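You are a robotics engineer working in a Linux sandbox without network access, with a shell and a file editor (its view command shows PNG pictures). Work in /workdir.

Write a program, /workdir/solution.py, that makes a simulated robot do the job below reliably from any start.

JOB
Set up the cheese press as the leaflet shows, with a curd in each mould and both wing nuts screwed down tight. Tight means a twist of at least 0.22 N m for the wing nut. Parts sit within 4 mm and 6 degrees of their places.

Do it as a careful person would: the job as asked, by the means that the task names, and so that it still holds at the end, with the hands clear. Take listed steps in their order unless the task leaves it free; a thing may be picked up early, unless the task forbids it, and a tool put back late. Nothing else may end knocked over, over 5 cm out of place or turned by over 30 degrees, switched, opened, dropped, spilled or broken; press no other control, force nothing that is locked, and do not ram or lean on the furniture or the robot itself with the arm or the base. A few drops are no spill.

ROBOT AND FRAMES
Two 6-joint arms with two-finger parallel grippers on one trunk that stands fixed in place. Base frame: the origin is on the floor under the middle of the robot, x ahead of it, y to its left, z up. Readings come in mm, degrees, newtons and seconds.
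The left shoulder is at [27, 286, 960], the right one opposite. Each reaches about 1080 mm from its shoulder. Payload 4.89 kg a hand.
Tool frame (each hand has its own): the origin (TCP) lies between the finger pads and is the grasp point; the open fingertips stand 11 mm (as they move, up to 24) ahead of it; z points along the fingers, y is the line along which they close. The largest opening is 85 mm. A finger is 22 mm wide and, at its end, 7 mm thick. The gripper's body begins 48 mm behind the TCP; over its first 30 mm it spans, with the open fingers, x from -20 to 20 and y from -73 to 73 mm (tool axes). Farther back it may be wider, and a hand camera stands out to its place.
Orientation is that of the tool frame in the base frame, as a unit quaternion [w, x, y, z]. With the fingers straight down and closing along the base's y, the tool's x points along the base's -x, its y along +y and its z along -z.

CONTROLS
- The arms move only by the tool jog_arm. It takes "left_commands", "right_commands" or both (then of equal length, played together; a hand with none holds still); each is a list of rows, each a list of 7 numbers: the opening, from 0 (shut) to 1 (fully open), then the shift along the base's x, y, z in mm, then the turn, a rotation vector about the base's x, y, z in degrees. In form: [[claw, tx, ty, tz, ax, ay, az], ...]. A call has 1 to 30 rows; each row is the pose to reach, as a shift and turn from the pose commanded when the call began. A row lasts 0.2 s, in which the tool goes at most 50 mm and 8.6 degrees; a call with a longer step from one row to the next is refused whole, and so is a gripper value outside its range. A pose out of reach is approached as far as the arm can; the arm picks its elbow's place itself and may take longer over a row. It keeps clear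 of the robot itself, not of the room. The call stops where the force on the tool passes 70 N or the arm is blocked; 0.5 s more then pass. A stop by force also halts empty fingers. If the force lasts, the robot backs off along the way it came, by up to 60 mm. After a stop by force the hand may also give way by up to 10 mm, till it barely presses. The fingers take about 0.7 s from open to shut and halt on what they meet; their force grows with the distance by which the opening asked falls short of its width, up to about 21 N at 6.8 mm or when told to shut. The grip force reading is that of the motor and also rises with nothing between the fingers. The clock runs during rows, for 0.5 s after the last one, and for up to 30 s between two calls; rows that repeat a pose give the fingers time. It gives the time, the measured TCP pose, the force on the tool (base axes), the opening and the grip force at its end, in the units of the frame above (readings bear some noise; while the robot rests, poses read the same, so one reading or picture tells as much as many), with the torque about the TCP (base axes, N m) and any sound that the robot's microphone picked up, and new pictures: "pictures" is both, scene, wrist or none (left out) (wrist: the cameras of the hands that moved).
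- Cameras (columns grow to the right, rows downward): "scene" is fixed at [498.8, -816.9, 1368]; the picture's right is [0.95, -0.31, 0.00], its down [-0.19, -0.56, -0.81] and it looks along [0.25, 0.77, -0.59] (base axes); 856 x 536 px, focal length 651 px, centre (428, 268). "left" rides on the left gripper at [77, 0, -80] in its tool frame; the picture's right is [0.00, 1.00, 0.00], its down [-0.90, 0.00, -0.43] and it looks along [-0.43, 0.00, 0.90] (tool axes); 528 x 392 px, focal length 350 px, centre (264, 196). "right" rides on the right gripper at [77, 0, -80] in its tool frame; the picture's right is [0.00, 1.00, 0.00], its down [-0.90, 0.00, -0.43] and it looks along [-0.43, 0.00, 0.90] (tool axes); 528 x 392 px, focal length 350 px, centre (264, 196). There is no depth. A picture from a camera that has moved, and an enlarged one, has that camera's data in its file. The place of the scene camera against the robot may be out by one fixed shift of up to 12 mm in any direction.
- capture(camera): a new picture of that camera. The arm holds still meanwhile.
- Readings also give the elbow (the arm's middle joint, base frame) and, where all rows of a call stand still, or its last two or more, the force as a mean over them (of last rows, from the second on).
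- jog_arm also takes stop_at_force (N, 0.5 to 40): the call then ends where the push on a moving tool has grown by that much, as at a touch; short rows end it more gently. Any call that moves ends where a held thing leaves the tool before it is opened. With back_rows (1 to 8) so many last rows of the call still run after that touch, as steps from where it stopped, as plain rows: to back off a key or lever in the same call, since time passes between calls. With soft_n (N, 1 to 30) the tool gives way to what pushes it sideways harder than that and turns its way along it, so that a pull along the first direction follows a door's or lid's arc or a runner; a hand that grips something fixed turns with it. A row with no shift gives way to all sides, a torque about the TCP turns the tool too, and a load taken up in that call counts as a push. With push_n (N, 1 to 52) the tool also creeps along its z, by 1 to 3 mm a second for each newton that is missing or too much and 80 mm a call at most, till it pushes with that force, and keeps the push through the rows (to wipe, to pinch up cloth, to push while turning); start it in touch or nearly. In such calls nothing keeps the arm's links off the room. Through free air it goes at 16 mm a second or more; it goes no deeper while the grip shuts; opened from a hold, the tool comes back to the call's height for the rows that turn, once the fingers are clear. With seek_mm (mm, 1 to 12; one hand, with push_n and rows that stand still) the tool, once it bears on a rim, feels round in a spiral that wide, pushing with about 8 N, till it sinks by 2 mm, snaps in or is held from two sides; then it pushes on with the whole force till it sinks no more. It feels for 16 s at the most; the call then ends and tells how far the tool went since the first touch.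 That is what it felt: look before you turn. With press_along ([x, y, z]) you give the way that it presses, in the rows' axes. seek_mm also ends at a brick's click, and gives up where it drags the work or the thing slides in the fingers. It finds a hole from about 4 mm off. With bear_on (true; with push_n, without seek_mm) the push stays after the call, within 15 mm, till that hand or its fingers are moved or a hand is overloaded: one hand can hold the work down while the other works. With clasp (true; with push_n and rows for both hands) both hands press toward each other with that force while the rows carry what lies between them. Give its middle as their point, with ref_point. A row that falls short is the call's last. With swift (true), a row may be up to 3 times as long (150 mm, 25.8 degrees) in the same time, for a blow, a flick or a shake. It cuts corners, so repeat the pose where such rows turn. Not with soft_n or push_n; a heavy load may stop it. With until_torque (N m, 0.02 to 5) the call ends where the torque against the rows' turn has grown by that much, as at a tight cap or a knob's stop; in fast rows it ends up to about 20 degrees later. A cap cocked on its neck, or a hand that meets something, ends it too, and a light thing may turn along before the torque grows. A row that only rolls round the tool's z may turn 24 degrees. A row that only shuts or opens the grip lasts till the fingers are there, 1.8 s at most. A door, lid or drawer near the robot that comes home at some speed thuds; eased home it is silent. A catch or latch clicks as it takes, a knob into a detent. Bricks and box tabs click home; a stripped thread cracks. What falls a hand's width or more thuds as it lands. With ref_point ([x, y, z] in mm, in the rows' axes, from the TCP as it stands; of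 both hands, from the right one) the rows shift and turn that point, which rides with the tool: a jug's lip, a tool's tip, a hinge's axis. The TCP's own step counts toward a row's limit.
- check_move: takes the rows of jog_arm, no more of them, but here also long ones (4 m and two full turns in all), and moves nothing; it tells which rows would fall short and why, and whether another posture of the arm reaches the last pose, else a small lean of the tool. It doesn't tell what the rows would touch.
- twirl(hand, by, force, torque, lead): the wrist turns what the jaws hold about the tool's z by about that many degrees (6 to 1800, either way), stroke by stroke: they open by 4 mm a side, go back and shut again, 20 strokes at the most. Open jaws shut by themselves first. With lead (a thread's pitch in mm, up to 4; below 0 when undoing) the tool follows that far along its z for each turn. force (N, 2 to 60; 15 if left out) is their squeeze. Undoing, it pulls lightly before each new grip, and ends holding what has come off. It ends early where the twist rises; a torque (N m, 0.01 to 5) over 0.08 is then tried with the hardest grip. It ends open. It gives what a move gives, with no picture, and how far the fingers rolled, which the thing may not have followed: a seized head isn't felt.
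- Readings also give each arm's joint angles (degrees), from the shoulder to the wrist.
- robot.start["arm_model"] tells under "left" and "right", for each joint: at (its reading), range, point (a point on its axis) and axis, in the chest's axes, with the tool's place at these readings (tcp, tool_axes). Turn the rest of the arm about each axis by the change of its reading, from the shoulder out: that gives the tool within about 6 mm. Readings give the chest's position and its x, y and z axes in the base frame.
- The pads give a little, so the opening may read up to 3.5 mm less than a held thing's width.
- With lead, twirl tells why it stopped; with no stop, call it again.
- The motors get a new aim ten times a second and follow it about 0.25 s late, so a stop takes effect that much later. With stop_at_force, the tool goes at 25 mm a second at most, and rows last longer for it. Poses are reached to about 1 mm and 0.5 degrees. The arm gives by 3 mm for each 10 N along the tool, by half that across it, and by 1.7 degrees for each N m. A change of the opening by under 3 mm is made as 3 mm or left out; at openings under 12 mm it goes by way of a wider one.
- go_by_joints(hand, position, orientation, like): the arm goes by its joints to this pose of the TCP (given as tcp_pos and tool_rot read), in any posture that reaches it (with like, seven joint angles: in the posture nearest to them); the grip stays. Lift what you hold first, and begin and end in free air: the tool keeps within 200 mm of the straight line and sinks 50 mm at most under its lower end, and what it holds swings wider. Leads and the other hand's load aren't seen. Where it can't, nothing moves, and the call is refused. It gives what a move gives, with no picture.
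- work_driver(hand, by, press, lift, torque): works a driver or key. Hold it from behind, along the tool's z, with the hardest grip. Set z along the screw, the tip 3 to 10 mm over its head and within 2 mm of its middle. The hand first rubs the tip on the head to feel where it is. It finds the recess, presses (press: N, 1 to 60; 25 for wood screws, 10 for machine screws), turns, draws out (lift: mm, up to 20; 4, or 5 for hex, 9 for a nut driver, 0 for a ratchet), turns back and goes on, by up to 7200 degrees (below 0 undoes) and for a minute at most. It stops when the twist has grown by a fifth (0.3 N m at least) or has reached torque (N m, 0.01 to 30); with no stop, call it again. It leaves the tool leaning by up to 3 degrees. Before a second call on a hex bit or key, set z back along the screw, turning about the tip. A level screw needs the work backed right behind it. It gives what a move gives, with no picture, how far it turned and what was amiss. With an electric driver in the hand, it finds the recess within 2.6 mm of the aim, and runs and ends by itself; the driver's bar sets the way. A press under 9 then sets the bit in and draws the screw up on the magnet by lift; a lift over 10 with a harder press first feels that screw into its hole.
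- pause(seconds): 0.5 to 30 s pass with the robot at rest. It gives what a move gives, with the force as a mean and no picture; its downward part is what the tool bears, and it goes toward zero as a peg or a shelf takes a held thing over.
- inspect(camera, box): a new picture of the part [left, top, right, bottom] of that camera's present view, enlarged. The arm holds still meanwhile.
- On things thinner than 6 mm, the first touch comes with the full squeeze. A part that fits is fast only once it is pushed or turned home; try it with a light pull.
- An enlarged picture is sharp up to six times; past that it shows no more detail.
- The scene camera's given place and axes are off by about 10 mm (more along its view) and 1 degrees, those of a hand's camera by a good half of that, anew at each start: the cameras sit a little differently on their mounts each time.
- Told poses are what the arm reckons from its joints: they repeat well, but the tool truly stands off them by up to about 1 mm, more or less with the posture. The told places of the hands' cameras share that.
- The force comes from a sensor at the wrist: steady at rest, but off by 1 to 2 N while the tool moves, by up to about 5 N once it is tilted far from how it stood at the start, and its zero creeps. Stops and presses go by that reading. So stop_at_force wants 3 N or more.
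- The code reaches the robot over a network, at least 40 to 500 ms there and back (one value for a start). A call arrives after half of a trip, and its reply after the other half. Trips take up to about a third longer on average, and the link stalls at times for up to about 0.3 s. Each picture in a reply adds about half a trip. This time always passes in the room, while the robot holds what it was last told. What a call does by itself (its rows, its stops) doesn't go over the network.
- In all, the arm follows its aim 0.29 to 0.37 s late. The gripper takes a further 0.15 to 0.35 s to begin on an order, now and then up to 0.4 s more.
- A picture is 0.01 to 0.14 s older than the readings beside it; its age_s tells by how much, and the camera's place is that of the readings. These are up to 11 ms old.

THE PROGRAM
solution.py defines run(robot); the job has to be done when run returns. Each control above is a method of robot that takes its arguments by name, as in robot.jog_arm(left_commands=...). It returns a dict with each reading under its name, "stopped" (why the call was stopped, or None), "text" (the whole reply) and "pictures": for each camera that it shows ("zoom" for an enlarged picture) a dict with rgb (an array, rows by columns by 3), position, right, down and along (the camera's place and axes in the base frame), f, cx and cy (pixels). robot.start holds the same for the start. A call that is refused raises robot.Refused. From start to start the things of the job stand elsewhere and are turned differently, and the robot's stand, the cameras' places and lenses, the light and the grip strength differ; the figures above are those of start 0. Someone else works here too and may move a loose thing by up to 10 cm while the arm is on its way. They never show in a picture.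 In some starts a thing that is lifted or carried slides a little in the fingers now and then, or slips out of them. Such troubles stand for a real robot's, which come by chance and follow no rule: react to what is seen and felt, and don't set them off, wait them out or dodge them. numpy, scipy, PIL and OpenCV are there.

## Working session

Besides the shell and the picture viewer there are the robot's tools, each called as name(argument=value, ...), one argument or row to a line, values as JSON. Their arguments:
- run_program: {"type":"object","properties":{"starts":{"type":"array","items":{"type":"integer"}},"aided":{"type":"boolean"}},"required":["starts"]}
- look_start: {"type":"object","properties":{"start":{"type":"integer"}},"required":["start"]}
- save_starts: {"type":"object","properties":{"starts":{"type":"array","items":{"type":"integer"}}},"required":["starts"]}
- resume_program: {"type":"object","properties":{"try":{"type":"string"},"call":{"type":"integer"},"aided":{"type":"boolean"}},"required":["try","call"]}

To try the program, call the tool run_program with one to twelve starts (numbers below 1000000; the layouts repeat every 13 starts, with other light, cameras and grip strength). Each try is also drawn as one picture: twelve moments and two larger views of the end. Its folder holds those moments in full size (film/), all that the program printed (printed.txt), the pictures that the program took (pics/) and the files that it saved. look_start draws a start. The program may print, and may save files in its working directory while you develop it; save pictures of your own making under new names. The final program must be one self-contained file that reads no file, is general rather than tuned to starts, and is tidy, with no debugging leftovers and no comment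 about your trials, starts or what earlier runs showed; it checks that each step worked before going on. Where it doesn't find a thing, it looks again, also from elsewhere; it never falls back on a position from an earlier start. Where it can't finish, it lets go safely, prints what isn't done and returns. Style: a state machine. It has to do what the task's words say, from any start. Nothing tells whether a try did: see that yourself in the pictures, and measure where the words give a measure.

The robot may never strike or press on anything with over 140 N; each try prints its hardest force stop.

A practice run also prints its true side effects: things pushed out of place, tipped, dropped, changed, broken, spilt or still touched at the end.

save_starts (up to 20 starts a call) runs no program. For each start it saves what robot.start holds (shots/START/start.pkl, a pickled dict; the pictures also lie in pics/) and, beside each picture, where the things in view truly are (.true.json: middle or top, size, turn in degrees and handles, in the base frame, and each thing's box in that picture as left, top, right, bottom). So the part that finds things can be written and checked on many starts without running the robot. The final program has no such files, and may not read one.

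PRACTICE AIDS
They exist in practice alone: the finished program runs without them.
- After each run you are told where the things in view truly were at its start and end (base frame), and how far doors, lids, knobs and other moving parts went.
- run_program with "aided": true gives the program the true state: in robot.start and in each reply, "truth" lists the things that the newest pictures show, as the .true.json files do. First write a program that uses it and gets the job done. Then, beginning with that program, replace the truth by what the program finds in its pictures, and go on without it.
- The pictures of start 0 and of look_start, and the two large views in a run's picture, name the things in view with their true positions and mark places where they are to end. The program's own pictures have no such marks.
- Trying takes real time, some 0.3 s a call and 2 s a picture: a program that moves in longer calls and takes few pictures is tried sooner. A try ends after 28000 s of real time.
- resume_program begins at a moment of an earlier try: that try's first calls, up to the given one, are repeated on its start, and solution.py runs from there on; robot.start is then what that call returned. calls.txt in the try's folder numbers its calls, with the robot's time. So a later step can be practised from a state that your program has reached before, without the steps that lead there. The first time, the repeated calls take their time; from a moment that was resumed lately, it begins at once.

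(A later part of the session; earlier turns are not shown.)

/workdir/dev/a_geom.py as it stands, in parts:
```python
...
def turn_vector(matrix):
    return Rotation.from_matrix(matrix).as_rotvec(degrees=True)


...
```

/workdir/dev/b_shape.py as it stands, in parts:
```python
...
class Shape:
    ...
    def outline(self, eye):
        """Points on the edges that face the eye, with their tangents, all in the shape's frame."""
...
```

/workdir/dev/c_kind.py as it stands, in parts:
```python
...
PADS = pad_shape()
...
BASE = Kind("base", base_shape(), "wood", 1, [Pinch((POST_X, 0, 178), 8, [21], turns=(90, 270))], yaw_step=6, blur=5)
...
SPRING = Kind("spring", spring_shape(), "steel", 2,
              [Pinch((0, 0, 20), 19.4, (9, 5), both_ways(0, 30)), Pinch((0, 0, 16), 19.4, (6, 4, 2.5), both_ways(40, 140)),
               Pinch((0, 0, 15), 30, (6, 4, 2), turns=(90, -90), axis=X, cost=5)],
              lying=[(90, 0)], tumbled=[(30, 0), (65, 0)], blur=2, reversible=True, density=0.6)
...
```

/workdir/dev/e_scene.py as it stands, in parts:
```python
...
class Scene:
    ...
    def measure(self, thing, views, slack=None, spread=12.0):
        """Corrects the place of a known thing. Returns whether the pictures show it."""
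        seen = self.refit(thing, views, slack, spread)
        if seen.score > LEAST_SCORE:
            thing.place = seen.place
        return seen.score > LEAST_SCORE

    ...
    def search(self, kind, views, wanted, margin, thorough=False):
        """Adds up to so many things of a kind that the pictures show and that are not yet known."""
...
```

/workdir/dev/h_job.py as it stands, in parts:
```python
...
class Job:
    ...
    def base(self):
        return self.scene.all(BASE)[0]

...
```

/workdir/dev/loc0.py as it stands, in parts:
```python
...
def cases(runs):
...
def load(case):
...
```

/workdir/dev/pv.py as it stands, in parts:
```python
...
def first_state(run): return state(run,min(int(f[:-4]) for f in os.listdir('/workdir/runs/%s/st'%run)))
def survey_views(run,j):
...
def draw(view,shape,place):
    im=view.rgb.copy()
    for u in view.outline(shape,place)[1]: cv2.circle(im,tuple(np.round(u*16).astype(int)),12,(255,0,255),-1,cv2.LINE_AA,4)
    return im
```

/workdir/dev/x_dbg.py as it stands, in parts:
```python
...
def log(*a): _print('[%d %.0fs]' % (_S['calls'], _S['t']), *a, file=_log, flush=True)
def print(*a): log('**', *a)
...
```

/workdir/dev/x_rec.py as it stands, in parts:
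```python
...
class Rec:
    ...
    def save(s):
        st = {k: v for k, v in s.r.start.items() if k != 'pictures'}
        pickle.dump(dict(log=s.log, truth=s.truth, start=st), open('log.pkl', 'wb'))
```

```bash
cd /workdir; cat dev/pv.py dev/st.py; cat dev/a_geom.py | sed -n 1,166p
```

```text
exec(open('/workdir/dev/st.py').read())
import json,glob,os
from PIL import Image
def views_of(run,j,a,b):
    out=[]
    for f in sorted(glob.glob('/workdir/runs/%s/pics/*.json'%run)):
        n,name=os.path.basename(f)[:-5].split('_')
        if not a<=int(n)<=b or name=='scene' or 'true' in f: continue
        d=json.load(open(f)); d['rgb']=np.array(Image.open(f[:-4]+'png').convert('RGB'))
        arm=j.arms[0] if name=='left' else j.arms[1] if name=='right' else None
        if arm is None: arm=j.arms[int(d['position'][1]<0)] if 'camera' not in d else j.arms[d['camera']=='right']
        out.append(View(d,arm.camera,85))
    return out
def first_state(run): return state(run,min(int(f[:-4]) for f in os.listdir('/workdir/runs/%s/st'%run)))
def survey_views(run,j):
    out=[]
    for f in sorted(glob.glob('/workdir/runs/%s/pics/*.json'%run)):
        n,name=os.path.basename(f)[:-5].split('_')
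        if int(n)==0 or name=='scene': continue
        if name=='zoom' or len(out)==16: break
        d=json.load(open(f)); d['rgb']=np.array(Image.open(f[:-4]+'png').convert('RGB'))
        out.append(View(d,j.arms[name=='right'].camera,85.3))
    return out
def pic(run,j,call,opening=85):
    calls=[int(l.split()[0]) for l in open('/workdir/runs/%s/calls.txt'%run) if l.split()[-1] in('capture','inspect')]
    files=[f for f in sorted(glob.glob('/workdir/runs/%s/pics/*.json'%run),key=lambda f:int(os.path.basename(f).split('_')[0])) if not os.path.basename(f).startswith('000') and 'true' not in f]
    f=files[calls.index(call)]; d=json.load(open(f)); d['rgb']=np.array(Image.open(f[:-4]+'png').convert('RGB'))
    return lambda arm: View(d,arm.camera,opening)
def draw(view,shape,place):
    im=view.rgb.copy()
    for u in view.outline(shape,place)[1]: cv2.circle(im,tuple(np.round(u*16).astype(int)),12,(255,0,255),-1,cv2.LINE_AA,4)
    return im
import sys,time,pickle
exec(''.join(open('/workdir/dev/'+f).read() for f in('a_geom.py','b_shape.py','c_kind.py','d_view.py','e_scene.py','f_plan.py','g_arm.py','h_job.py')))
np.set_printoptions(precision=1, suppress=True, linewidth=200)
def state(run,call):
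    class U(pickle.Unpickler):
        def persistent_load(s, k): return globals()[k]
    done = {}
    def back(o):
        if isinstance(o, (list, tuple)): return type(o)(back(x) for x in o)
        if isinstance(o, dict) and '__cls' in o:
            if id(o) not in done:
                done[id(o)] = x = object.__new__(globals()[o['__cls']]); x.__dict__.update({k: back(v) for k, v in o.items() if k != '__cls'})
            return done[id(o)]
        return o
    Camera.stretch=0.0
    return back(U(open('/workdir/runs/%s/st/%d.pkl' % (run,call), 'rb')).load())
def show(j):
    b=j.scene.board.place; print('board',b[:3,3],heading(b[:3,0]))
    for t in j.scene.things: print('  %-11s'%t.kind.name,t.middle,'on board',apply(inverse(b),t.middle),'z axis',(100*t.place[:3,2]).round(),'x',(100*t.place[:3,0]).round(),'P' if t in j.placed() else '')
import cv2
import numpy as np
from scipy import ndimage
from scipy.spatial import ConvexHull
from scipy.spatial.transform import Rotation

# ---------------------------------------------------------------- geometry
# Lengths are mm and angles degrees. A pose is a 4 x 4 matrix.

X, Y, Z = np.eye(3)
DOWN = np.diag([-1.0, 1.0, -1.0])


def unit(v):
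    v = np.asarray(v, float)
    return v / np.maximum(np.linalg.norm(v, axis=-1, keepdims=True), 1e-9)


def grid(*axes):
    return np.stack(np.meshgrid(*axes, indexing="ij"), -1).reshape(-1, len(axes)).astype(float)


def turn(vector):
    """Rotation matrix (or matrices) of a rotation vector."""
    return Rotation.from_rotvec(np.array(vector, float), degrees=True).as_matrix()


def turn_vector(matrix):
    return Rotation.from_matrix(matrix).as_rotvec(degrees=True)


def pose(rotation=np.eye(3), position=(0, 0, 0)):
    rotation, position = np.asarray(rotation, float), np.asarray(position, float)
    out = np.zeros(np.broadcast_shapes(rotation.shape[:-2], position.shape[:-1]) + (4, 4))
    out[..., :3, :3], out[..., :3, 3], out[..., 3, 3] = rotation, position, 1
    return out


def flat_pose(x, y, z, yaw=0.0):
    return pose(turn(yaw * Z), (x, y, z))


def inverse(p):
    back = np.swapaxes(p[..., :3, :3], -1, -2)
    return pose(back, -(back @ p[..., :3, 3:])[..., 0])


def apply(p, points):
    """Points (n x 3) carried by one pose or by each of several."""
    points = np.asarray(points, float)
    if points.ndim == 1:
        return p[..., :3, :3] @ points + p[..., :3, 3]
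    return points @ np.swapaxes(p[..., :3, :3], -1, -2) + p[..., None, :3, 3]


def shifted(p, shift):
    return pose(p[..., :3, :3], p[..., :3, 3] + shift)


def turned_about(p, vector, point):
    r = turn(vector)
    return pose(r, point - r @ point) @ p


def shortest_turn(a, b):
    """Rotation vector that takes direction a to direction b."""
    axis = np.cross(a, b)
    angle = np.degrees(np.arctan2(np.linalg.norm(axis, axis=-1), np.sum(a * b, -1)))
    return unit(axis) * angle[..., None]


def heading(v):
    return np.degrees(np.arctan2(v[..., 1], v[..., 0]))


def bearing(angle):
    a = np.radians(angle)
    return np.stack([np.cos(a), np.sin(a), np.zeros_like(a)], -1)


def wrap(angle, period=360.0):
    return (angle + period / 2) % period - period / 2


def tilt(p):
    return np.degrees(np.arccos(np.clip(p[..., 2, 2], -1, 1)))


def levelled(p, point):
    """The pose turned about a point until its z is upright."""
    return turned_about(p, shortest_turn(p[:3, 2], Z), point)


def apart(a, b):
    """Level distance between two poses."""
    return np.linalg.norm(a[..., :2, 3] - b[..., :2, 3], axis=-1)


def hand_pose(position, yaw=0.0, lean=(0, 0, 0)):
    """Tool pose with the fingers down, turned by yaw, then tipped by the rotation vector lean."""
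    return pose(turn(lean) @ turn(np.multiply.outer(yaw, Z)) @ DOWN, position)


class Kinematics:
    """Closed-form inverse kinematics of one arm, elbow up and wrist forward."""

    def __init__(self, start, side):
        model = start["arm_model"][side]
        axes = np.array(start["chest axes"])
        points = np.array(model["point"]) @ axes + start["chest position"]
        tcp = np.array(model["tcp"]) @ axes + start["chest position"]
        across = np.array(model["axis"][1]) @ axes
        forward = unit(np.array(model["axis"][5]) @ axes)
        in_plane = lambda v: np.linalg.norm(v - (v @ across) * across)
        self.root = points[0]
        self.upper, self.fore = in_plane(points[3] - points[1]), in_plane(points[4] - points[3])
        self.offset = (points[5] - self.root) @ across
        self.wrist = abs((points[6] - points[5]) @ forward)
        self.hand = np.linalg.norm(tcp - points[5] - ((tcp - points[5]) @ forward) * forward)

    def solve(self, tools):
        """Reach to spare (mm, below 0 where it fails), wrist roll, and points along the arm."""
        along = tools[..., :3, 2]
        wrist = tools[..., :3, 3] - self.hand * along - self.root
        radius = np.maximum(np.hypot(wrist[..., 0], wrist[..., 1]), abs(self.offset) + 1)
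        out = bearing(heading(wrist) - np.degrees(np.arcsin(self.offset / radius)))
        across = np.cross(Z, out)
        pivot = unit(np.cross(along, across))
        bend = wrist - self.wrist * pivot
        knuckle = bend - self.offset * across
        span = np.linalg.norm(knuckle, axis=-1)
        roll = np.degrees(np.arctan2(np.sum(tools[..., :3, 1] * pivot, -1), -np.sum(tools[..., :3, 0] * pivot, -1)))
        spare = np.minimum(self.upper + self.fore - span, span - 250)
        spare = np.minimum(spare, 300 * (0.88 - np.abs(np.sum(along * across, -1))))
        spare = np.minimum(spare, 3 * (165 - np.abs(roll)))
        line = unit(knuckle)
        near = np.clip((span ** 2 + self.upper ** 2 - self.fore ** 2) / (2 * span), 0, self.upper)[..., None]
        elbow = near * line + np.sqrt(self.upper ** 2 - near ** 2) * np.cross(line, across)
        links = [wrist, (wrist + bend) / 2, bend, (bend + knuckle) / 2, knuckle,
                 0.75 * knuckle + 0.25 * elbow, 0.5 * knuckle + 0.5 * elbow]
        return spare, roll, np.stack(links, -2) + self.root

    def spare(self, tools):
        return self.solve(tools)[0]

    def overreach(self, tools):
        """How far the poses lie beyond the stretched arm."""
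        knuckle = self.solve(tools)[2][..., 4, :]
        return np.linalg.norm(knuckle - self.root, axis=-1) - self.upper - self.fore

    def lean_and_yaw(self, tool):
        """The arguments of hand_pose for a tool pose, the yaw unwrapped as the wrist has to turn."""
        lean = shortest_turn(-Z, tool[:3, 2])
        yaw = heading(-(turn(-lean) @ tool[:3, 0]))
        roll = self.solve(tool)[1]
        straight = heading(tool[:3, 3] - self.root) - roll
        return lean, straight + wrap(yaw - straight)

    def between(self, a, b, step=40.0, angle=7.5):
        """Poses from a (left out) to b, the wrist turning the way that its range allows."""
        (lean_a, yaw_a), (lean_b, yaw_b) = self.lean_and_yaw(a), self.lean_and_yaw(b)
        swing = np.hypot(1.1 * np.linalg.norm(lean_b - lean_a), abs(yaw_b - yaw_a) + 0.35 * np.linalg.norm(lean_b - lean_a))
        count = int(np.ceil(max(np.linalg.norm(b[:3, 3] - a[:3, 3]) / step, swing / angle, 1)))
        s = np.arange(1, count + 1)[:, None] / count
        return hand_pose(a[:3, 3] + s * (b[:3, 3] - a[:3, 3]), yaw_a + s[:, 0] * (yaw_b - yaw_a),
                         lean_a + s * (lean_b - lean_a))
```

```bash
cd /workdir; cat > dev/zerr.py <<'E'
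exec(open('/workdir/dev/pv.py').read())
import re
np.set_printoptions(precision=2)
for run in sorted(glob.glob('/workdir/runs/%s_*'%sys.argv[1])):
    r=os.path.basename(run); j=first_state(r)
    L=open(run+'/log.txt').read().split('\n'); out={'left':[],'right':[]}
    last=None
    for l in L:
        m=re.search(r'pin#\d+ (mould|curd|follower|wooden bar|red bar|pan) .* ERR \[(.*)\] tilt (\d+)',l)
        if m: last=(m[1],np.array(m[2].split(),float),int(m[3]))
        m=re.search(r'grasp (left|right)',l)
        if m and last:
            if last[2]<3: out[m[1]].append((last[0][:4],last[1]))
            last=None
    print(r,'table %.1f'%j.scene.table,'stuck',sum('stuck' in l for l in L))
    for a in j.arms:
        print('   ',a.side,a.camera.fix[:3,3],turn_vector(a.camera.fix[:3,:3]),'%.2f'%a.camera.stretch,' '.join('%s %.1f'%(k,e[2]) for k,e in out[a.side]))
E
OMP_NUM_THREADS=1 python3 dev/zerr.py 029; ls runs/029_start48/pics | head -30; cat runs/029_start48/pics/001_*.json
```

```text
029_start32 table 729.7 stuck 0
    left [-3.14 -4.35 -8.66] [ 0.07 -0.37 -0.38] 0.16 moul -0.6 moul -0.7 curd -0.1 curd -0.6 curd -0.3 foll 0.1 foll -0.0
    right [0.94 3.58 6.47] [-0.04  0.1  -0.04] -0.21 wood 0.1 wood 0.6 red  -0.2 red  0.3
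029_start34 table 729.6 stuck 0
    left [-1.64  6.48 -3.41] [-0.34 -0.64  0.12] -0.04 pan 0.1 moul -0.0 moul -0.3 curd -0.2 curd -0.4 foll 0.3 foll 0.6
    right [-2.18  3.26 -1.51] [-0.53 -0.1  -0.07] -0.03 wood 0.5 wood 0.3 red  0.1 red  0.0
029_start36 table 730.2 stuck 0
    left [ 1.05  1.23 12.65] [-0.03 -0.29 -0.02] 0.09 moul 0.1 moul -0.1 curd 0.4 curd 0.8 foll 0.6
    right [ 0.34 -4.71  6.44] [ 0.1   0.54 -0.63] -0.34 wood 0.4 wood 1.2 red  0.1 red  -0.7
029_start37 table 730.5 stuck 0
    left [ 0.71 -4.43 23.34] [-0.53 -0.69  0.36] 0.41 pan 0.8 pan 0.3 moul 0.2 moul 0.6 curd 1.2 foll 1.3 foll 0.9
    right [-0.37 -1.52  1.28] [0.34 0.   0.36] -0.13 curd 0.3 wood 0.5 wood 0.7 red  0.5 red  0.1
029_start38 table 729.7 stuck 0
    left [ 3.17 -6.08 -3.31] [0.37 0.37 0.37] -0.01 pan 0.4 moul 0.1 moul 0.1 curd 0.4 curd 0.0 foll 0.2 foll 0.2
    right [-1.56  0.1   1.23] [ 0.07 -0.93 -0.18] -0.01 wood -0.1 wood 0.2 red  -0.2 red  1.0
029_start39 table 728.2 stuck 0
    left [3.95 4.51 0.18] [0.04 0.05 0.26] 0.33 pan -0.9 moul -0.7 moul -0.5 curd -0.7 curd -0.6 foll -0.5 foll -0.9 foll -0.3
    right [ 0.46 -0.52 -1.41] [-0.2  -0.41 -0.18] -0.00 wood -0.5 wood -0.3 red  -0.2 red  0.2
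029_start40 table 730.0 stuck 0
    left [ 2.49 -5.76 -2.49] [ 0.47 -0.02  0.34] 0.08 curd 0.6 pan 0.0 moul -0.3 curd 0.2 curd 0.3 foll 0.1
    right [-3.87  2.17  6.23] [0.03 0.26 0.46] -0.00 wood 0.2 wood 0.9 wood 0.3 red  0.0 red  0.1
029_start41 table 729.9 stuck 8
    left [2.79 2.54 8.65] [-0.09 -0.03 -0.5 ] 0.13 moul 1.2 moul 0.5 curd 0.7 curd 0.6 foll 1.0
    right [ 1.54 -1.43 -6.16] [ 0.05 -0.13  0.77] -0.42 wood -0.0 wood 1.4 red  -0.0 red  1.5
029_start42 table 730.1 stuck 1
    left [-0.64  3.84  3.04] [ 0.17  0.07 -0.1 ] 0.45 pan -0.4 moul -0.2 moul -0.0 curd -0.2 curd 1.0 foll 1.1
    right [ 4.9   0.07 -6.51] [ 0.14 -0.1  -0.43] -0.28 wood 0.2 wood 0.4 red  0.3 red  0.9
029_start43 table 729.8 stuck 0
    left [-3.23 -1.47  5.31] [ 0.23  0.4  -0.55] -0.03 pan -0.5 moul -0.0 moul -0.1 curd -0.1 curd 0.1 foll 0.4
    right [-0.82 -0.78 -5.89] [ 0.1  -0.13 -0.44] -0.08 wood -0.3 wood 0.2 red  -0.4 red  0.1
029_start44 table 729.4 stuck 0
    left [-2.04 -0.44  0.08] [ 0.13 -0.45  0.4 ] 0.11 pan -0.3 pan -0.1 moul -0.6 moul -0.3 moul -0.6 curd -0.2 curd -0.4 curd -0.5 foll -0.1 foll -0.2
    right [-10.59  -9.52  -8.77] [0.08 0.33 0.13] 0.03 wood -0.1 wood -0.2 red  -0.4 red  -0.6
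029_start48 table 727.1 stuck 9
    left [ -0.9   -1.92 -12.89] [ 0.22  0.02 -0.27] 0.36 pan -2.0 moul -1.7 moul -1.7 curd -1.4 curd -1.3 foll -2.1 foll -1.9 red  -1.4
    right [-2.18  6.17  0.28] [-0.51 -0.65 -0.19] 0.51 wood -7.1 wood -3.1 red  -6.9 red  -5.7
000_left.json
000_left.png
000_right.json
000_right.png
000_scene.json
000_scene.png
002_left.json
002_left.png
005_left.json
005_left.png
009_right.json
009_right.png
011_right.json
011_right.png
014_right.json
014_right.png
016_right.json
016_right.png
019_right.json
019_right.png
021_right.json
021_right.png
024_right.json
024_right.png
026_right.json
026_right.png
030_left.json
030_left.png
033_left.json
033_left.pngcat: 'runs/029_start48/pics/001_*.json': No such file or directory
```

```bash
cd /workdir; grep -n 'stuck' runs/029_start41/log.txt; cat > dev/c48.py <<'E'
exec(open('/workdir/dev/pv.py').read())
np.set_printoptions(precision=2)
run=sys.argv[1]; j=first_state(run); views=survey_views(run,j)
ims=[]
for v in views:
    im=draw(v,BASE.shape,j.base.place)
    for u in v.outline(PADS,v.tool,fingers=False)[1]: cv2.circle(im,tuple(np.round(u*16).astype(int)),10,(0,255,0),-1,cv2.LINE_AA,4)
    ims.append(im)
    m=v.measure(BASE.shape,j.base.place,1.5); p=v.measure(PADS,v.tool,0.5,fingers=False)
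    print(j.arms[v.camera is j.arms[1].camera].side, 'base',None if m is None else (len(m[2]),'%.2f'%np.mean(m[3]),'%.2f'%np.std(m[2])),'pads',len(p[2]),'%.2f'%np.mean(p[3]),'%.2f'%np.std(p[2]))
Image.fromarray(np.vstack([np.hstack(ims[k:k+4]) for k in range(0,16,4)])).save('/tmp/c48.png')
E
OMP_NUM_THREADS=1 python3 dev/c48.py 029_start48; sed -n 1,120p dev/b_shape.py
```

```text
160:[190 408s] ** The follower stuck 6.5 mm over its seat.
165:[196 413s] ** The follower stuck 6.2 mm over its seat.
173:[205 421s] ** The follower stuck 10.9 mm over its seat.
178:[211 426s] ** The follower stuck 11.5 mm over its seat.
183:[217 432s] ** The follower stuck 11.1 mm over its seat.
188:[223 438s] ** The follower stuck 10.6 mm over its seat.
193:[229 443s] ** The follower stuck 11.1 mm over its seat.
384:[435 921s] ** The wing nut stuck 8.3 mm over its seat.
left base (177, '0.77', '0.86') pads 136 0.96 0.12
left base (135, '0.86', '0.68') pads 136 0.98 0.13
right base (289, '0.86', '0.63') pads 136 0.98 0.12
right base (277, '0.90', '0.72') pads 136 0.98 0.08
right base (94, '0.75', '0.50') pads 136 0.98 0.07
right base (186, '0.84', '0.80') pads 136 0.94 0.10
right base (405, '0.88', '0.53') pads 136 0.95 0.09
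right base (400, '0.92', '0.53') pads 136 0.96 0.07
right base (431, '0.88', '0.54') pads 136 0.97 0.09
right base None pads 136 0.99 0.08
left base (249, '0.76', '0.72') pads 136 0.97 0.13
left base (259, '0.82', '0.89') pads 136 0.92 0.15
left base (402, '0.81', '0.74') pads 136 0.93 0.13
left base (408, '0.84', '0.61') pads 136 0.94 0.14
left base (482, '0.83', '0.79') pads 136 0.93 0.13
left base (79, '0.85', '0.51') pads 136 0.97 0.12


# ---------------------------------------------------------------- shapes

class Solid:
    """A box given by its middle and half sizes or, with a bore (which may be 0), a tube about its own z."""

    def __init__(self, place, half, bore=None):
        self.place, self.half, self.bore, self.round = place, np.array(half, float), bore, bore is not None
        self.back = inverse(place)

    def moved(self, by):
        return Solid(by @ self.place, self.half, self.bore)

    def distance(self, points):
        p = points @ self.back[:3, :3].T + self.back[:3, 3]
        if self.round:
            gaps = np.hypot(p[..., 0], p[..., 1]) - self.half[0], np.abs(p[..., 2]) - self.half[2]
        else:
            gaps = [np.abs(p[..., k]) - self.half[k] for k in range(3)]
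        return np.sqrt(sum(np.maximum(g, 0) ** 2 for g in gaps)) + np.minimum(np.maximum.reduce(gaps), 0)

    def surface(self, spacing):
        """Points spread over the surface."""
        ticks = [np.linspace(-h, h, 1 + int(np.ceil(2 * h / spacing))) for h in self.half]
        if self.round:
            rim = self.half[0] * bearing(np.linspace(0, 360, 4 * len(ticks[0]), endpoint=False))
            points = np.vstack([rim + z * Z for z in ticks[2]] + [0.5 * rim[::2] + z * Z for z in ticks[2][[0, -1]]])
        else:
            points = grid(*ticks)
            points = points[np.any(np.abs(points) > self.half - 1e-6, axis=1)]
        return apply(self.place, points)

    def hides(self, points, eye, grow):
        """Whether the solid, grown by so much, stands between each point and the eye."""
        half = np.maximum(self.half + grow, 0.01)
        origin = apply(self.back, eye)
        ray = apply(self.back, points) - origin
        ray[np.abs(ray) < 1e-9] = 1e-9
        first, last = (-half - origin) / ray, (half - origin) / ray
        first, last = np.minimum(first, last), np.maximum(first, last)
        if self.round:
            a, b = ray[:, 0] ** 2 + ray[:, 1] ** 2, ray[:, :2] @ origin[:2]
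            root = np.sqrt(np.maximum(b * b - a * (origin[:2] @ origin[:2] - half[0] ** 2), 0))
            first[:, :2], last[:, :2] = ((-b - root) / a)[:, None], ((-b + root) / a)[:, None]
        first, last = np.maximum(first.max(1), 0), np.minimum(last.min(1), 1)
        if not self.bore:
            return first < last
        widest = np.maximum(*(np.hypot(*(origin[:2] + t[:, None] * ray[:, :2]).T) for t in (first, last)))
        return (first < last) & (widest > self.bore - grow)


def block(x, y, z):
    """A box from its three spans."""
    spans = np.sort(np.array([x, y, z], float), axis=1)
    return Solid(pose(position=spans.mean(1)), (spans[:, 1] - spans[:, 0]) / 2)


def rod(radius, low, high, x=0.0, bore=0.0):
    return Solid(pose(position=(x, 0, (low + high) / 2)), (radius, radius, (high - low) / 2), bore)


class Shape:
    """The edges and solids of a thing. Its origin is the middle of its foot, z up, x along its length."""

    def __init__(self, spacing):
        self.spacing, self.solids, self.barrels = spacing, [], []
        self.points, self.tangents, self.facing, self.skin, self.skin_facing = np.zeros((5, 0, 3))

    def add(self, points, tangents, facing=(0, 0, 0)):
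        """Edge points. With facing, they count only when seen from that side."""
        self.points = np.vstack([self.points, points])
        self.tangents = np.vstack([self.tangents, np.broadcast_to(tangents, points.shape)])
        self.facing = np.vstack([self.facing, np.broadcast_to(facing, points.shape)])

    def paint(self, points, facing):
        """Points on the surface where the thing's colour is looked for."""
        points = np.array(points, float)
        self.skin = np.vstack([self.skin, points])
        self.skin_facing = np.vstack([self.skin_facing, np.broadcast_to(facing, points.shape)])

    def paint_barrel(self, radius, heights):
        out = bearing(np.arange(0.0, 360, 20))
        for z in heights:
            self.paint(radius * out + z * Z, out)

    def paint_disc(self, radius, z, facing, count=8):
        self.paint(radius * bearing(np.arange(count) * 360 / count) + z * Z, facing)

    def paint_grid(self, xs, ys, z, facing):
        self.paint([(x, y, z) for x in xs for y in ys], facing)

    def steps(self, length, least=2):
        count = max(least, int(round(length / self.spacing)))
        return (np.arange(count) + 0.5) / count

    def line(self, a, b, facing=(0, 0, 0)):
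        a, b = np.array(a, float), np.array(b, float)
        self.add(a + self.steps(np.linalg.norm(b - a))[:, None] * (b - a), unit(b - a), facing)

    def loop(self, corners):
        for a, b in zip(corners, np.roll(corners, 1, axis=0)):
            self.line(a, b)

    def rectangle(self, length, width, z, x=0.0):
        self.loop([(x + i * length / 2, j * width / 2, z) for i, j in ((1, 1), (-1, 1), (-1, -1), (1, -1))])

    def ring(self, radius, z, x=0.0, facing=(0, 0, 0)):
        angles = 360 * self.steps(2 * np.pi * radius, 16)
        self.add(radius * bearing(angles) + (x, 0, z), bearing(angles + 90), facing)

    def barrel(self, radius, low, high, x=0.0, bore=0.0):
        """A cylinder whose flanks show as edges."""
        self.solids.append(rod(radius, low, high, x, bore))
        self.barrels.append((radius, x, low + (high - low) * self.steps(high - low)))

    def slab(self, length, width, low, high):
        self.solids.append(block((-length / 2, length / 2), (-width / 2, width / 2), (low, high)))
        self.rectangle(length, width, high)
        self.rectangle(length, width, low)
```

View /tmp/c48.png

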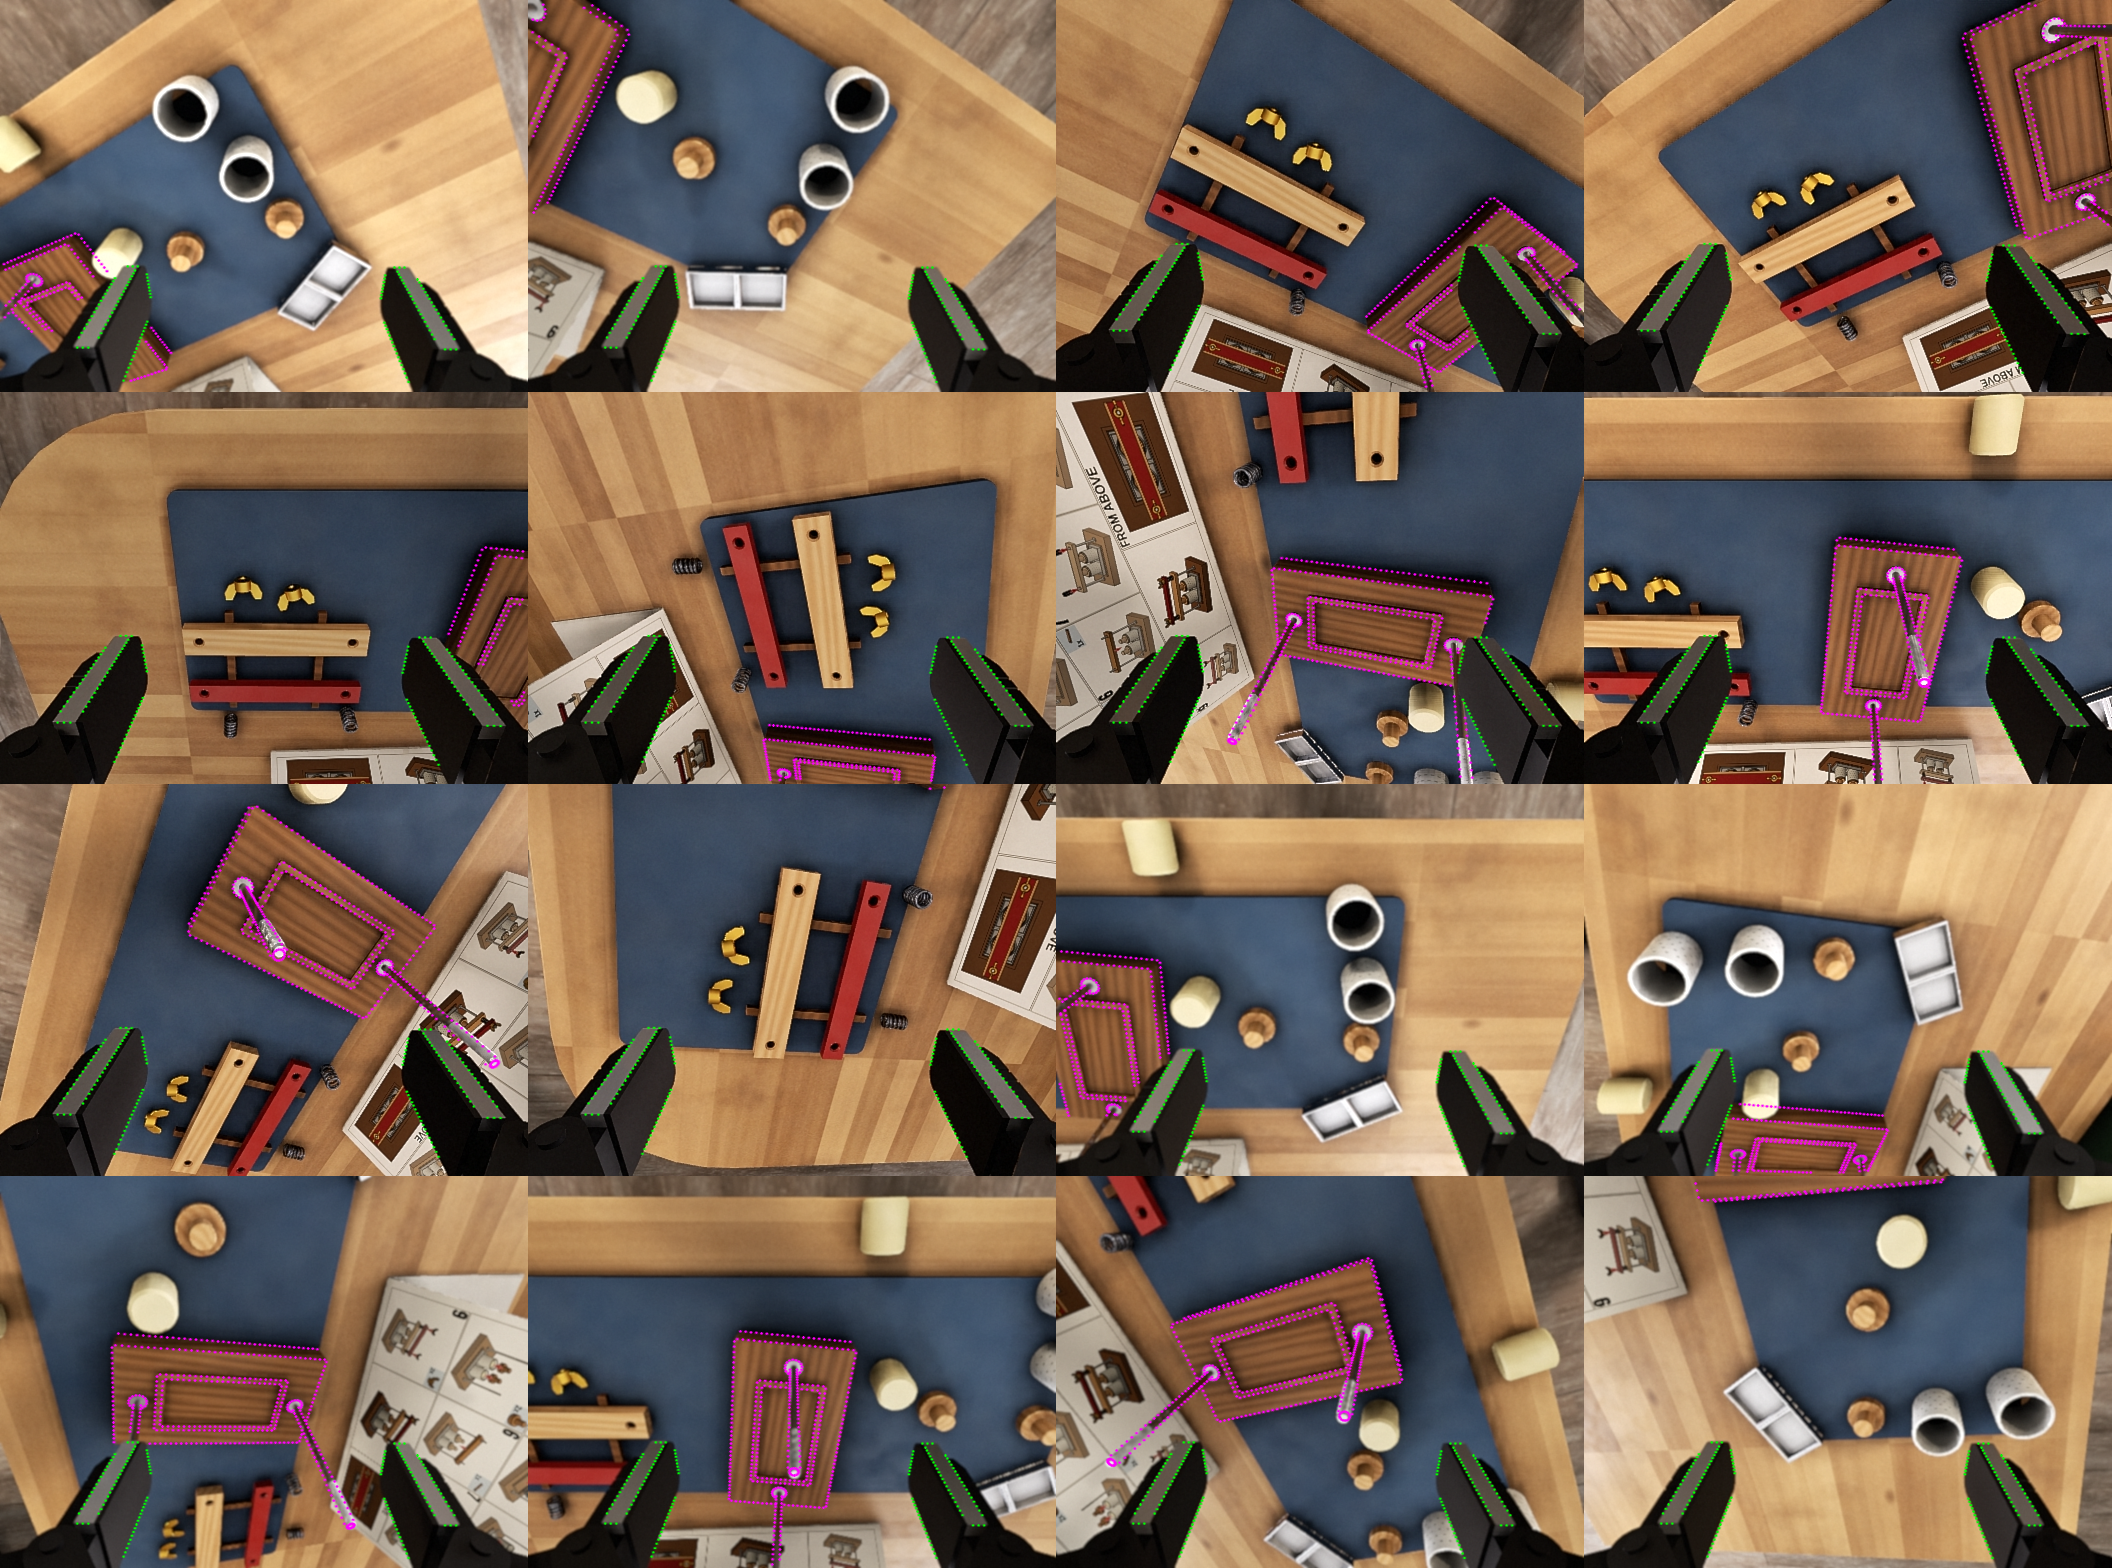

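```bash
cd /workdir; cat dev/loc0.py; sed -n 120,338p dev/b_shape.py
```

```text
# builds /tmp/loc.pkl : list of LOCATE cases (run, call, kind name, prior place, things, views, truth centre, truth tilt)
exec(open('/workdir/dev/pv.py').read())
import re
def cases(runs):
    for run in runs:
        try: lines=open('/workdir/runs/%s/log.txt'%run).read().split('\n')
        except Exception: continue
        sts={int(f[:-4]) for f in os.listdir('/workdir/runs/%s/st'%run)} if os.path.isdir('/workdir/runs/%s/st'%run) else set()
        calls=[int(l.split()[0]) for l in open('/workdir/runs/%s/calls.txt'%run) if l.split()[-1]=='inspect']
        for a,b in zip(lines,lines[1:]):
            m=re.match(r'\[(\d+) \d+s\] LOCATE ([a-z ]+) \[(.*)\]',a); n=re.match(r'\[(\d+) \d+s\]    fit#\d+ [a-z ]+ ([\d.]+)/[\d.]+ moved \[(.*?)\].*ERR \[(.*)\] tilt (\d+)',b)
            if not(m and n) or int(m[1]) not in sts: continue
            mid=np.array(m[3].split(),float); truth=mid+np.array(n[3].split(),float)-np.array(n[4].split(),float)
            yield run,int(m[1]),[c for c in calls if int(m[1])<c<=int(n[1])],mid,truth,int(n[5]),float(n[2])
def load(case):
    run,call,cs,mid,truth,tt,score=case
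    j=state(run,call); j.scene.front=getattr(j.scene,'front',-225)
    th=min(j.scene.things,key=lambda t:np.linalg.norm(t.middle-mid)); views=[]
    for c in cs:
        mk=pic(run,j,c); both=[mk(a) for a in j.arms]
        views.append(max(both,key=lambda v:j.scene.refit(th,[v]).score+0.1*(abs(v.project(th.middle)[0]/v.size-0.5).max()<.1)+0.2*((v.told[1,3]>0)==(v.camera is j.arms[0].camera))*(abs(v.told[1,3])>200)))
    return j,th,views
        self.rectangle(length, width, low)

    def outline(self, eye):
        """Points on the edges that face the eye, with their tangents, all in the shape's frame."""
        front = np.sum(self.facing * (eye - self.points), axis=1) >= 0
        points, tangents = [self.points[front]], [self.tangents[front]]
        for radius, x, heights in self.barrels:
            to_eye = eye - (x, 0, 0)
            spread = np.degrees(np.arccos(min(1.0, radius / max(np.hypot(*to_eye[:2]), 1e-6))))
            for side in (-spread, spread) if spread > 35 else ():
                points.append(radius * bearing(heading(to_eye) + side) + (x, 0, 0) + heights[:, None] * Z)
                tangents.append(np.tile(Z, (len(heights), 1)))
        points, tangents = np.vstack(points), np.vstack(tangents)
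        seen = ~hidden(points, eye, self.solids, -0.25)
        return points[seen], tangents[seen]


def hidden(points, eye, solids, grow):
    out = np.zeros(len(points), bool)
    if len(points):
        middle = points.mean(0)
        sight, spread = unit(middle - eye), np.linalg.norm(points - middle, axis=1).max()
        for solid in solids:
            offset = solid.place[:3, 3] - eye
            if np.linalg.norm(offset - (offset @ sight) * sight) < np.linalg.norm(solid.half) + spread + grow:
                out |= solid.hides(points, eye, grow)
    return out


# ---------------------------------------------------------------- the things of the job

POST_X, POST_TOP, BASE_TOP = 90.0, 194.0, 30.0
POCKET_X, PAN_FLOOR, WING_SPAN = 31.5, 3.0, 42.0
BOARD_THICKNESS, RAIL_HEIGHT = 12.0, 9.0
BOARD_HALF = np.array([370.0, 150.0])
BASE_HALF = np.array([115.0, 65.0])


def base_shape():
    s = Shape(6)
    s.slab(229.5, 129.5, 2, 26.8)
    s.rectangle(143.4, 75.4, 33.1)
    s.rectangle(131.4, 64.3, 33.1)
    for x in (-POST_X, POST_X):
        s.ring(9.15, 31.4, x)
        s.ring(3.05, POST_TOP, x)
        s.barrel(3.7, 34, 146, x)
        s.barrel(4.1, 146, POST_TOP - 1, x)
    s.paint_grid(np.linspace(-105, 105, 8), (-55, -45, 45, 55), BASE_TOP, Z)
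    return s


def post_shape():
    """The upper end of a post, its origin under it at the foot of the base."""
    s = Shape(1.5)
    s.ring(3.05, POST_TOP)
    s.barrel(4.1, 150, POST_TOP - 1)
    return s


def board_shape():
    s = Shape(12)
    s.solids += [block((x - 5, x + 5), (-15, 135), (BOARD_THICKNESS, BOARD_THICKNESS + RAIL_HEIGHT)) for x in (200, 310)]
    for k in (-1, 1):
        s.line((-355, k * 149.6, 11.4), (355, k * 149.6, 11.4))
        s.line((k * 369.6, -135, 11.4), (k * 369.6, 135, 11.4))
    return s


def leaflet_shape():
    s = Shape(12)
    s.loop([(-210, -96, 2), (210, -96, 2), (210, 27, 264), (-210, 27, 264)])
    s.solids.append(Solid(pose(turn(-25 * X), (0, -31, 132)), (210, 3, 147)))
    s.paint([(x, -96 + 0.47 * z, z) for x in np.linspace(-204, 204, 12) for z in (6, 40, 90, 140)], -Y + 0.47 * Z)
    return s


def pan_shape():
    s = Shape(4)
    s.rectangle(125.2, 58.9, 16.2)
    s.solids += [block((-62.5, 62.5), (-29.5, 29.5), (0, PAN_FLOOR)), block((-4.5, 4.5), (-29.5, 29.5), (0, 14))]
    for k in (-1, 1):
        for x in (4.8, 58.6):
            s.line((k * x, -24, 14.2), (k * x, 24, 14.2))
        for y in (-26.7, 26.7):
            s.line((k * 7, y, 14.2), (k * 56, y, 14.2))
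        s.solids += [block((-62.5, 62.5), (k * 27, k * 29.5), (0, 14)), block((k * 59, k * 62.5), (-29.5, 29.5), (0, 14))]
    s.paint_grid((-50, -32, -14, 14, 32, 50), (-16, 0, 16), 8, Z)
    return s


def mould_shape():
    s = Shape(3)
    s.barrel(25.5, 0, 57, bore=22.2)
    s.ring(25.5, 0)
    s.ring(25.5, 57.4)
    s.ring(22.2, 57.2, facing=Z)
    s.ring(22.2, 0, facing=-Z)
    s.paint_barrel(25, (12, 24, 36, 48))
    s.paint_disc(24, 57.5, Z, 16)
    return s


def curd_shape():
    s = Shape(3)
    s.barrel(21, 3, 45)
    s.solids.append(rod(18, 0, 48))
    for z, outer in ((3, 0), (45, 48)):
        s.ring(21, z)
        s.ring(18, outer)
    s.paint_barrel(20, (10, 24, 38))
    s.paint_disc(12, 48, Z)
    s.paint_disc(12, 0, -Z)
    return s


def follower_shape():
    s = Shape(2.5)
    s.barrel(21.5, 1, 12.2)
    s.barrel(11, 12.2, 37.2)
    s.ring(21.5, 1)
    s.ring(21.5, 12.2)
    s.ring(11, 37.2)
    s.paint_disc(17, 13, Z, 12)
    s.paint_disc(7, 38, Z, 6)
    s.paint_disc(14, 0, -Z)
    s.paint_barrel(10.5, (27,))
    return s


def spring_shape():
    s = Shape(2)
    s.barrel(9.6, 1.5, 28.5)
    s.ring(9.6, 1.5)
    s.ring(9.6, 28.5)
    s.ring(6.9, 28.7, facing=Z)
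    s.ring(6.9, 1.3, facing=-Z)
    s.paint_barrel(8.5, (5, 12, 18, 25))
    s.paint_disc(8, 29, Z)
    return s


def bar_shape(width, thickness):
    s = Shape(4)
    s.slab(216, width, 0, thickness)
    s.solids = [block((-108, 108), (-width / 2, width / 2), (0, thickness - 2))]
    for x in (-POST_X, POST_X):
        s.ring(4.7, thickness - 2, x)
    s.paint_grid(np.linspace(-75, 75, 9), (-width / 4, width / 4), thickness, Z)
    s.paint_grid((-102, 102), (-width / 4, width / 4), thickness, Z)
    return s


def nut_shape():
    s = Shape(1.6)
    s.barrel(9.3, 0, 11)
    s.ring(9.4, 0)
    s.ring(9.2, 11.1)
    s.ring(4.2, 12, facing=Z)
    s.ring(5.2, 0, facing=-Z)
    wing = [(9.5, 3.2), (15.9, 6.0), (20.9, 16.0), (19.9, 23.8), (13.0, 23.8), (7.5, 13.0)]
    for k in (-1, 1):
        s.solids.append(Solid(pose(turn(k * 25 * Y), (k * 14.5, 0, 14.4)), (4.0, 1.7, 8.5)))
        for side in (-1, 1):
            corners = [(k * x, side * 1.7, z) for x, z in wing]
            for a, b in zip(corners, corners[1:]):
                s.line(a, b, side * Y + 0.12 * Z)
            s.paint([(k * x, side * 1.7, z) for x, z in ((13, 8), (12, 13), (17, 14), (15, 18), (17, 21))], side * Y)
    s.paint_barrel(8.5, (6,))
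    s.paint(7.3 * bearing(np.arange(0.0, 360, 30)) + 11 * Z, Z)
    return s


def pad_shape():
    """The crisp edges of the open fingers, in the tool frame."""
    s = Shape(1.5)
    for k in (-1, 1):
        s.line((11.2, k * 44.05, -24), (11.2, k * 44.05, 6))
        s.line((11.2, k * 49.2, -24), (11.2, k * 49.2, 2))
        s.line((11.2, k * 44.6, -26.5), (11.2, k * 48.8, -26.5))
        s.line((10.1, k * 43.6, 9), (10.1, k * 48.8, 9))
        s.line((6, k * 42.6, 10.95), (-6, k * 42.6, 10.95))
        s.line((-10.65, k * 42.6, 5), (-10.65, k * 42.6, -20))
    return s


def pad_tip(opening):
    """How far the fingertips stand ahead of the TCP."""
    return np.sqrt(57.5 ** 2 - (37 - (85 - min(opening, 85)) / 2) ** 2) - 33.0


def finger_solids(opening):
    """What of the gripper can hide things from its own camera, in the tool frame."""
    tip, gap = pad_tip(opening), opening / 2
    solids = [block((-20, 20), (-70, 70), (-105, -50))]
    for k in (-1, 1):
        solids += [block((-11, 11), (k * gap, k * (gap + 7.5)), (tip - 38, tip)),
                   block((-8, 8), (k * gap, k * (gap + 13)), (tip - 38, tip - 7)),
                   block((-16, 16), (k * gap, k * (gap + 30)), (tip - 64, tip - 39))]
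    return solids


def hand_balls(opening, width=None):
    """Balls (x, y, z, radius with a margin) that cover the hand in the tool frame, down to where its tips shut on width."""
    tip, gap, side = pad_tip(opening if width is None else width), opening / 2, 44 + opening / 8
    finger = [(x, gap + 3.75, tip - z, 4.5) for x in (-7.3, -2.4, 2.4, 7.3) for z in (3.75, 10, 17, 25, 34)]
    finger += [(x, gap + y, tip, 0.8) for x in (-11, 11) for y in (0, 7.5)]
    finger += [(x, gap + 8, tip - z, 7) for x in (-3, 3) for z in (13, 23, 33)]
    finger += [(x, gap + y, tip - 50, 15) for x in (-5, 5) for y in (8, 20)]
    finger += [(0, y, z, 25) for y in (side / 3, side * 2 / 3, side) for z in (-68, -90)]
    body = [(0, 0, -68, 23)] + [(0, 0, z, 44) for z in (-130, -160, -195)]
    body += [(x, 0, z, 20) for x, z in ((80, -90), (96, -97), (92, -108), (70, -112), (52, -124), (-47, -100), (-47, -116))]
    return np.array(finger + [(x, -y, z, r) for x, y, z, r in finger] + body, float)


def swept_hand(opening):
    """The same with the space between the fingers filled, as they may open or shut on the way."""
    between = grid([0], np.linspace(-opening / 2, opening / 2, 7), [pad_tip(0) - 10, pad_tip(0) - 30])
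    return np.vstack([hand_balls(opening), np.c_[between, np.full(len(between), 11.0)]])
```

```bash
cd /workdir; head -8 runs/029_start48/calls.txt; sed -n 40,50p runs/029_start48/calls.txt; ls runs/029_start48/pics | sed -n 40,50p; cat runs/029_start48/pics/$(ls runs/029_start48/pics | grep zoom | grep json | head -1); ls runs | tail -40 | tr '\n' ' '
```

```text
1 2.2 s jog_arm
2 2.3 s capture
3 5.2 s jog_arm
4 5.3 s capture
5 8.2 s jog_arm
6 10.2 s jog_arm
7 10.4 s capture
8 13.2 s jog_arm
40 100.6 s jog_arm
41 100.8 s inspect
42 104.7 s jog_arm
43 106.3 s jog_arm
44 108.2 s jog_arm
45 108.3 s inspect
46 115.3 s jog_arm
47 122.1 s jog_arm
48 125.1 s jog_arm
49 125.3 s inspect
50 128.3 s jog_arm
047_zoom.png
050_zoom.json
050_zoom.png
052_zoom.json
052_zoom.png
057_zoom.json
057_zoom.png
063_zoom.json
063_zoom.png
069_zoom.json
069_zoom.png
{"position": [731.2, -116.3, 1077.1], "right": [-0.6426, 0.7663, -0.0021], "down": [0.6913, 0.5809, 0.4296], "along": [0.3304, 0.2747, -0.903], "f": 359.7, "cx": 257.1, "cy": 201.1, "age_s": 0.022}023_start7 023_start8 023_start9 024_start14 024_start15 024_start16 024_start17 024_start18 024_start19 024_start20 024_start21 024_start22 024_start23 024_start24 024_start25 025_start18 026_start26 026_start27 026_start28 026_start29 026_start30 026_start31 026_start32 026_start33 026_start34 026_start36 026_start37 028_start26 029_start32 029_start34 029_start36 029_start37 029_start38 029_start39 029_start40 029_start41 029_start42 029_start43 029_start44 029_start48 
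```

```bash
cd /workdir; cat > dev/cal3.py <<'E'
exec(open('/workdir/dev/loc0.py').read())
runs=[os.path.basename(r) for r in sorted(glob.glob('/workdir/runs/02[69]_*'))]
runs=runs[int(sys.argv[1])::2]
for run in runs:
    out=[]
    for c in cases([run]):
        if len(c[2])!=2 or c[6]<0.45: continue
        j,th,views=load(c)
        if th.kind in (BASE,SPRING): continue
        out.append((c,[int(v.camera is j.arms[1].camera) for v in views]))
    pickle.dump(out,open('/tmp/cases_%s.pkl'%run,'wb')); print(run,len(out),flush=True)
E
(OMP_NUM_THREADS=1 python3 dev/cal3.py 0 & OMP_NUM_THREADS=1 python3 dev/cal3.py 1; wait) 2>&1 | tr '\n' ' '
```

```text
026_start27 6 026_start26 0 026_start29 8 026_start28 7 026_start31 5 026_start30 6 026_start32 5 026_start34 1 026_start37 0 026_start33 11 026_start36 7 029_start34 15 029_start32 18 029_start37 18 029_start36 16 029_start39 16 029_start38 16 029_start41 17 029_start40 19 029_start43 15 029_start42 21 029_start48 22 029_start44 34 
```

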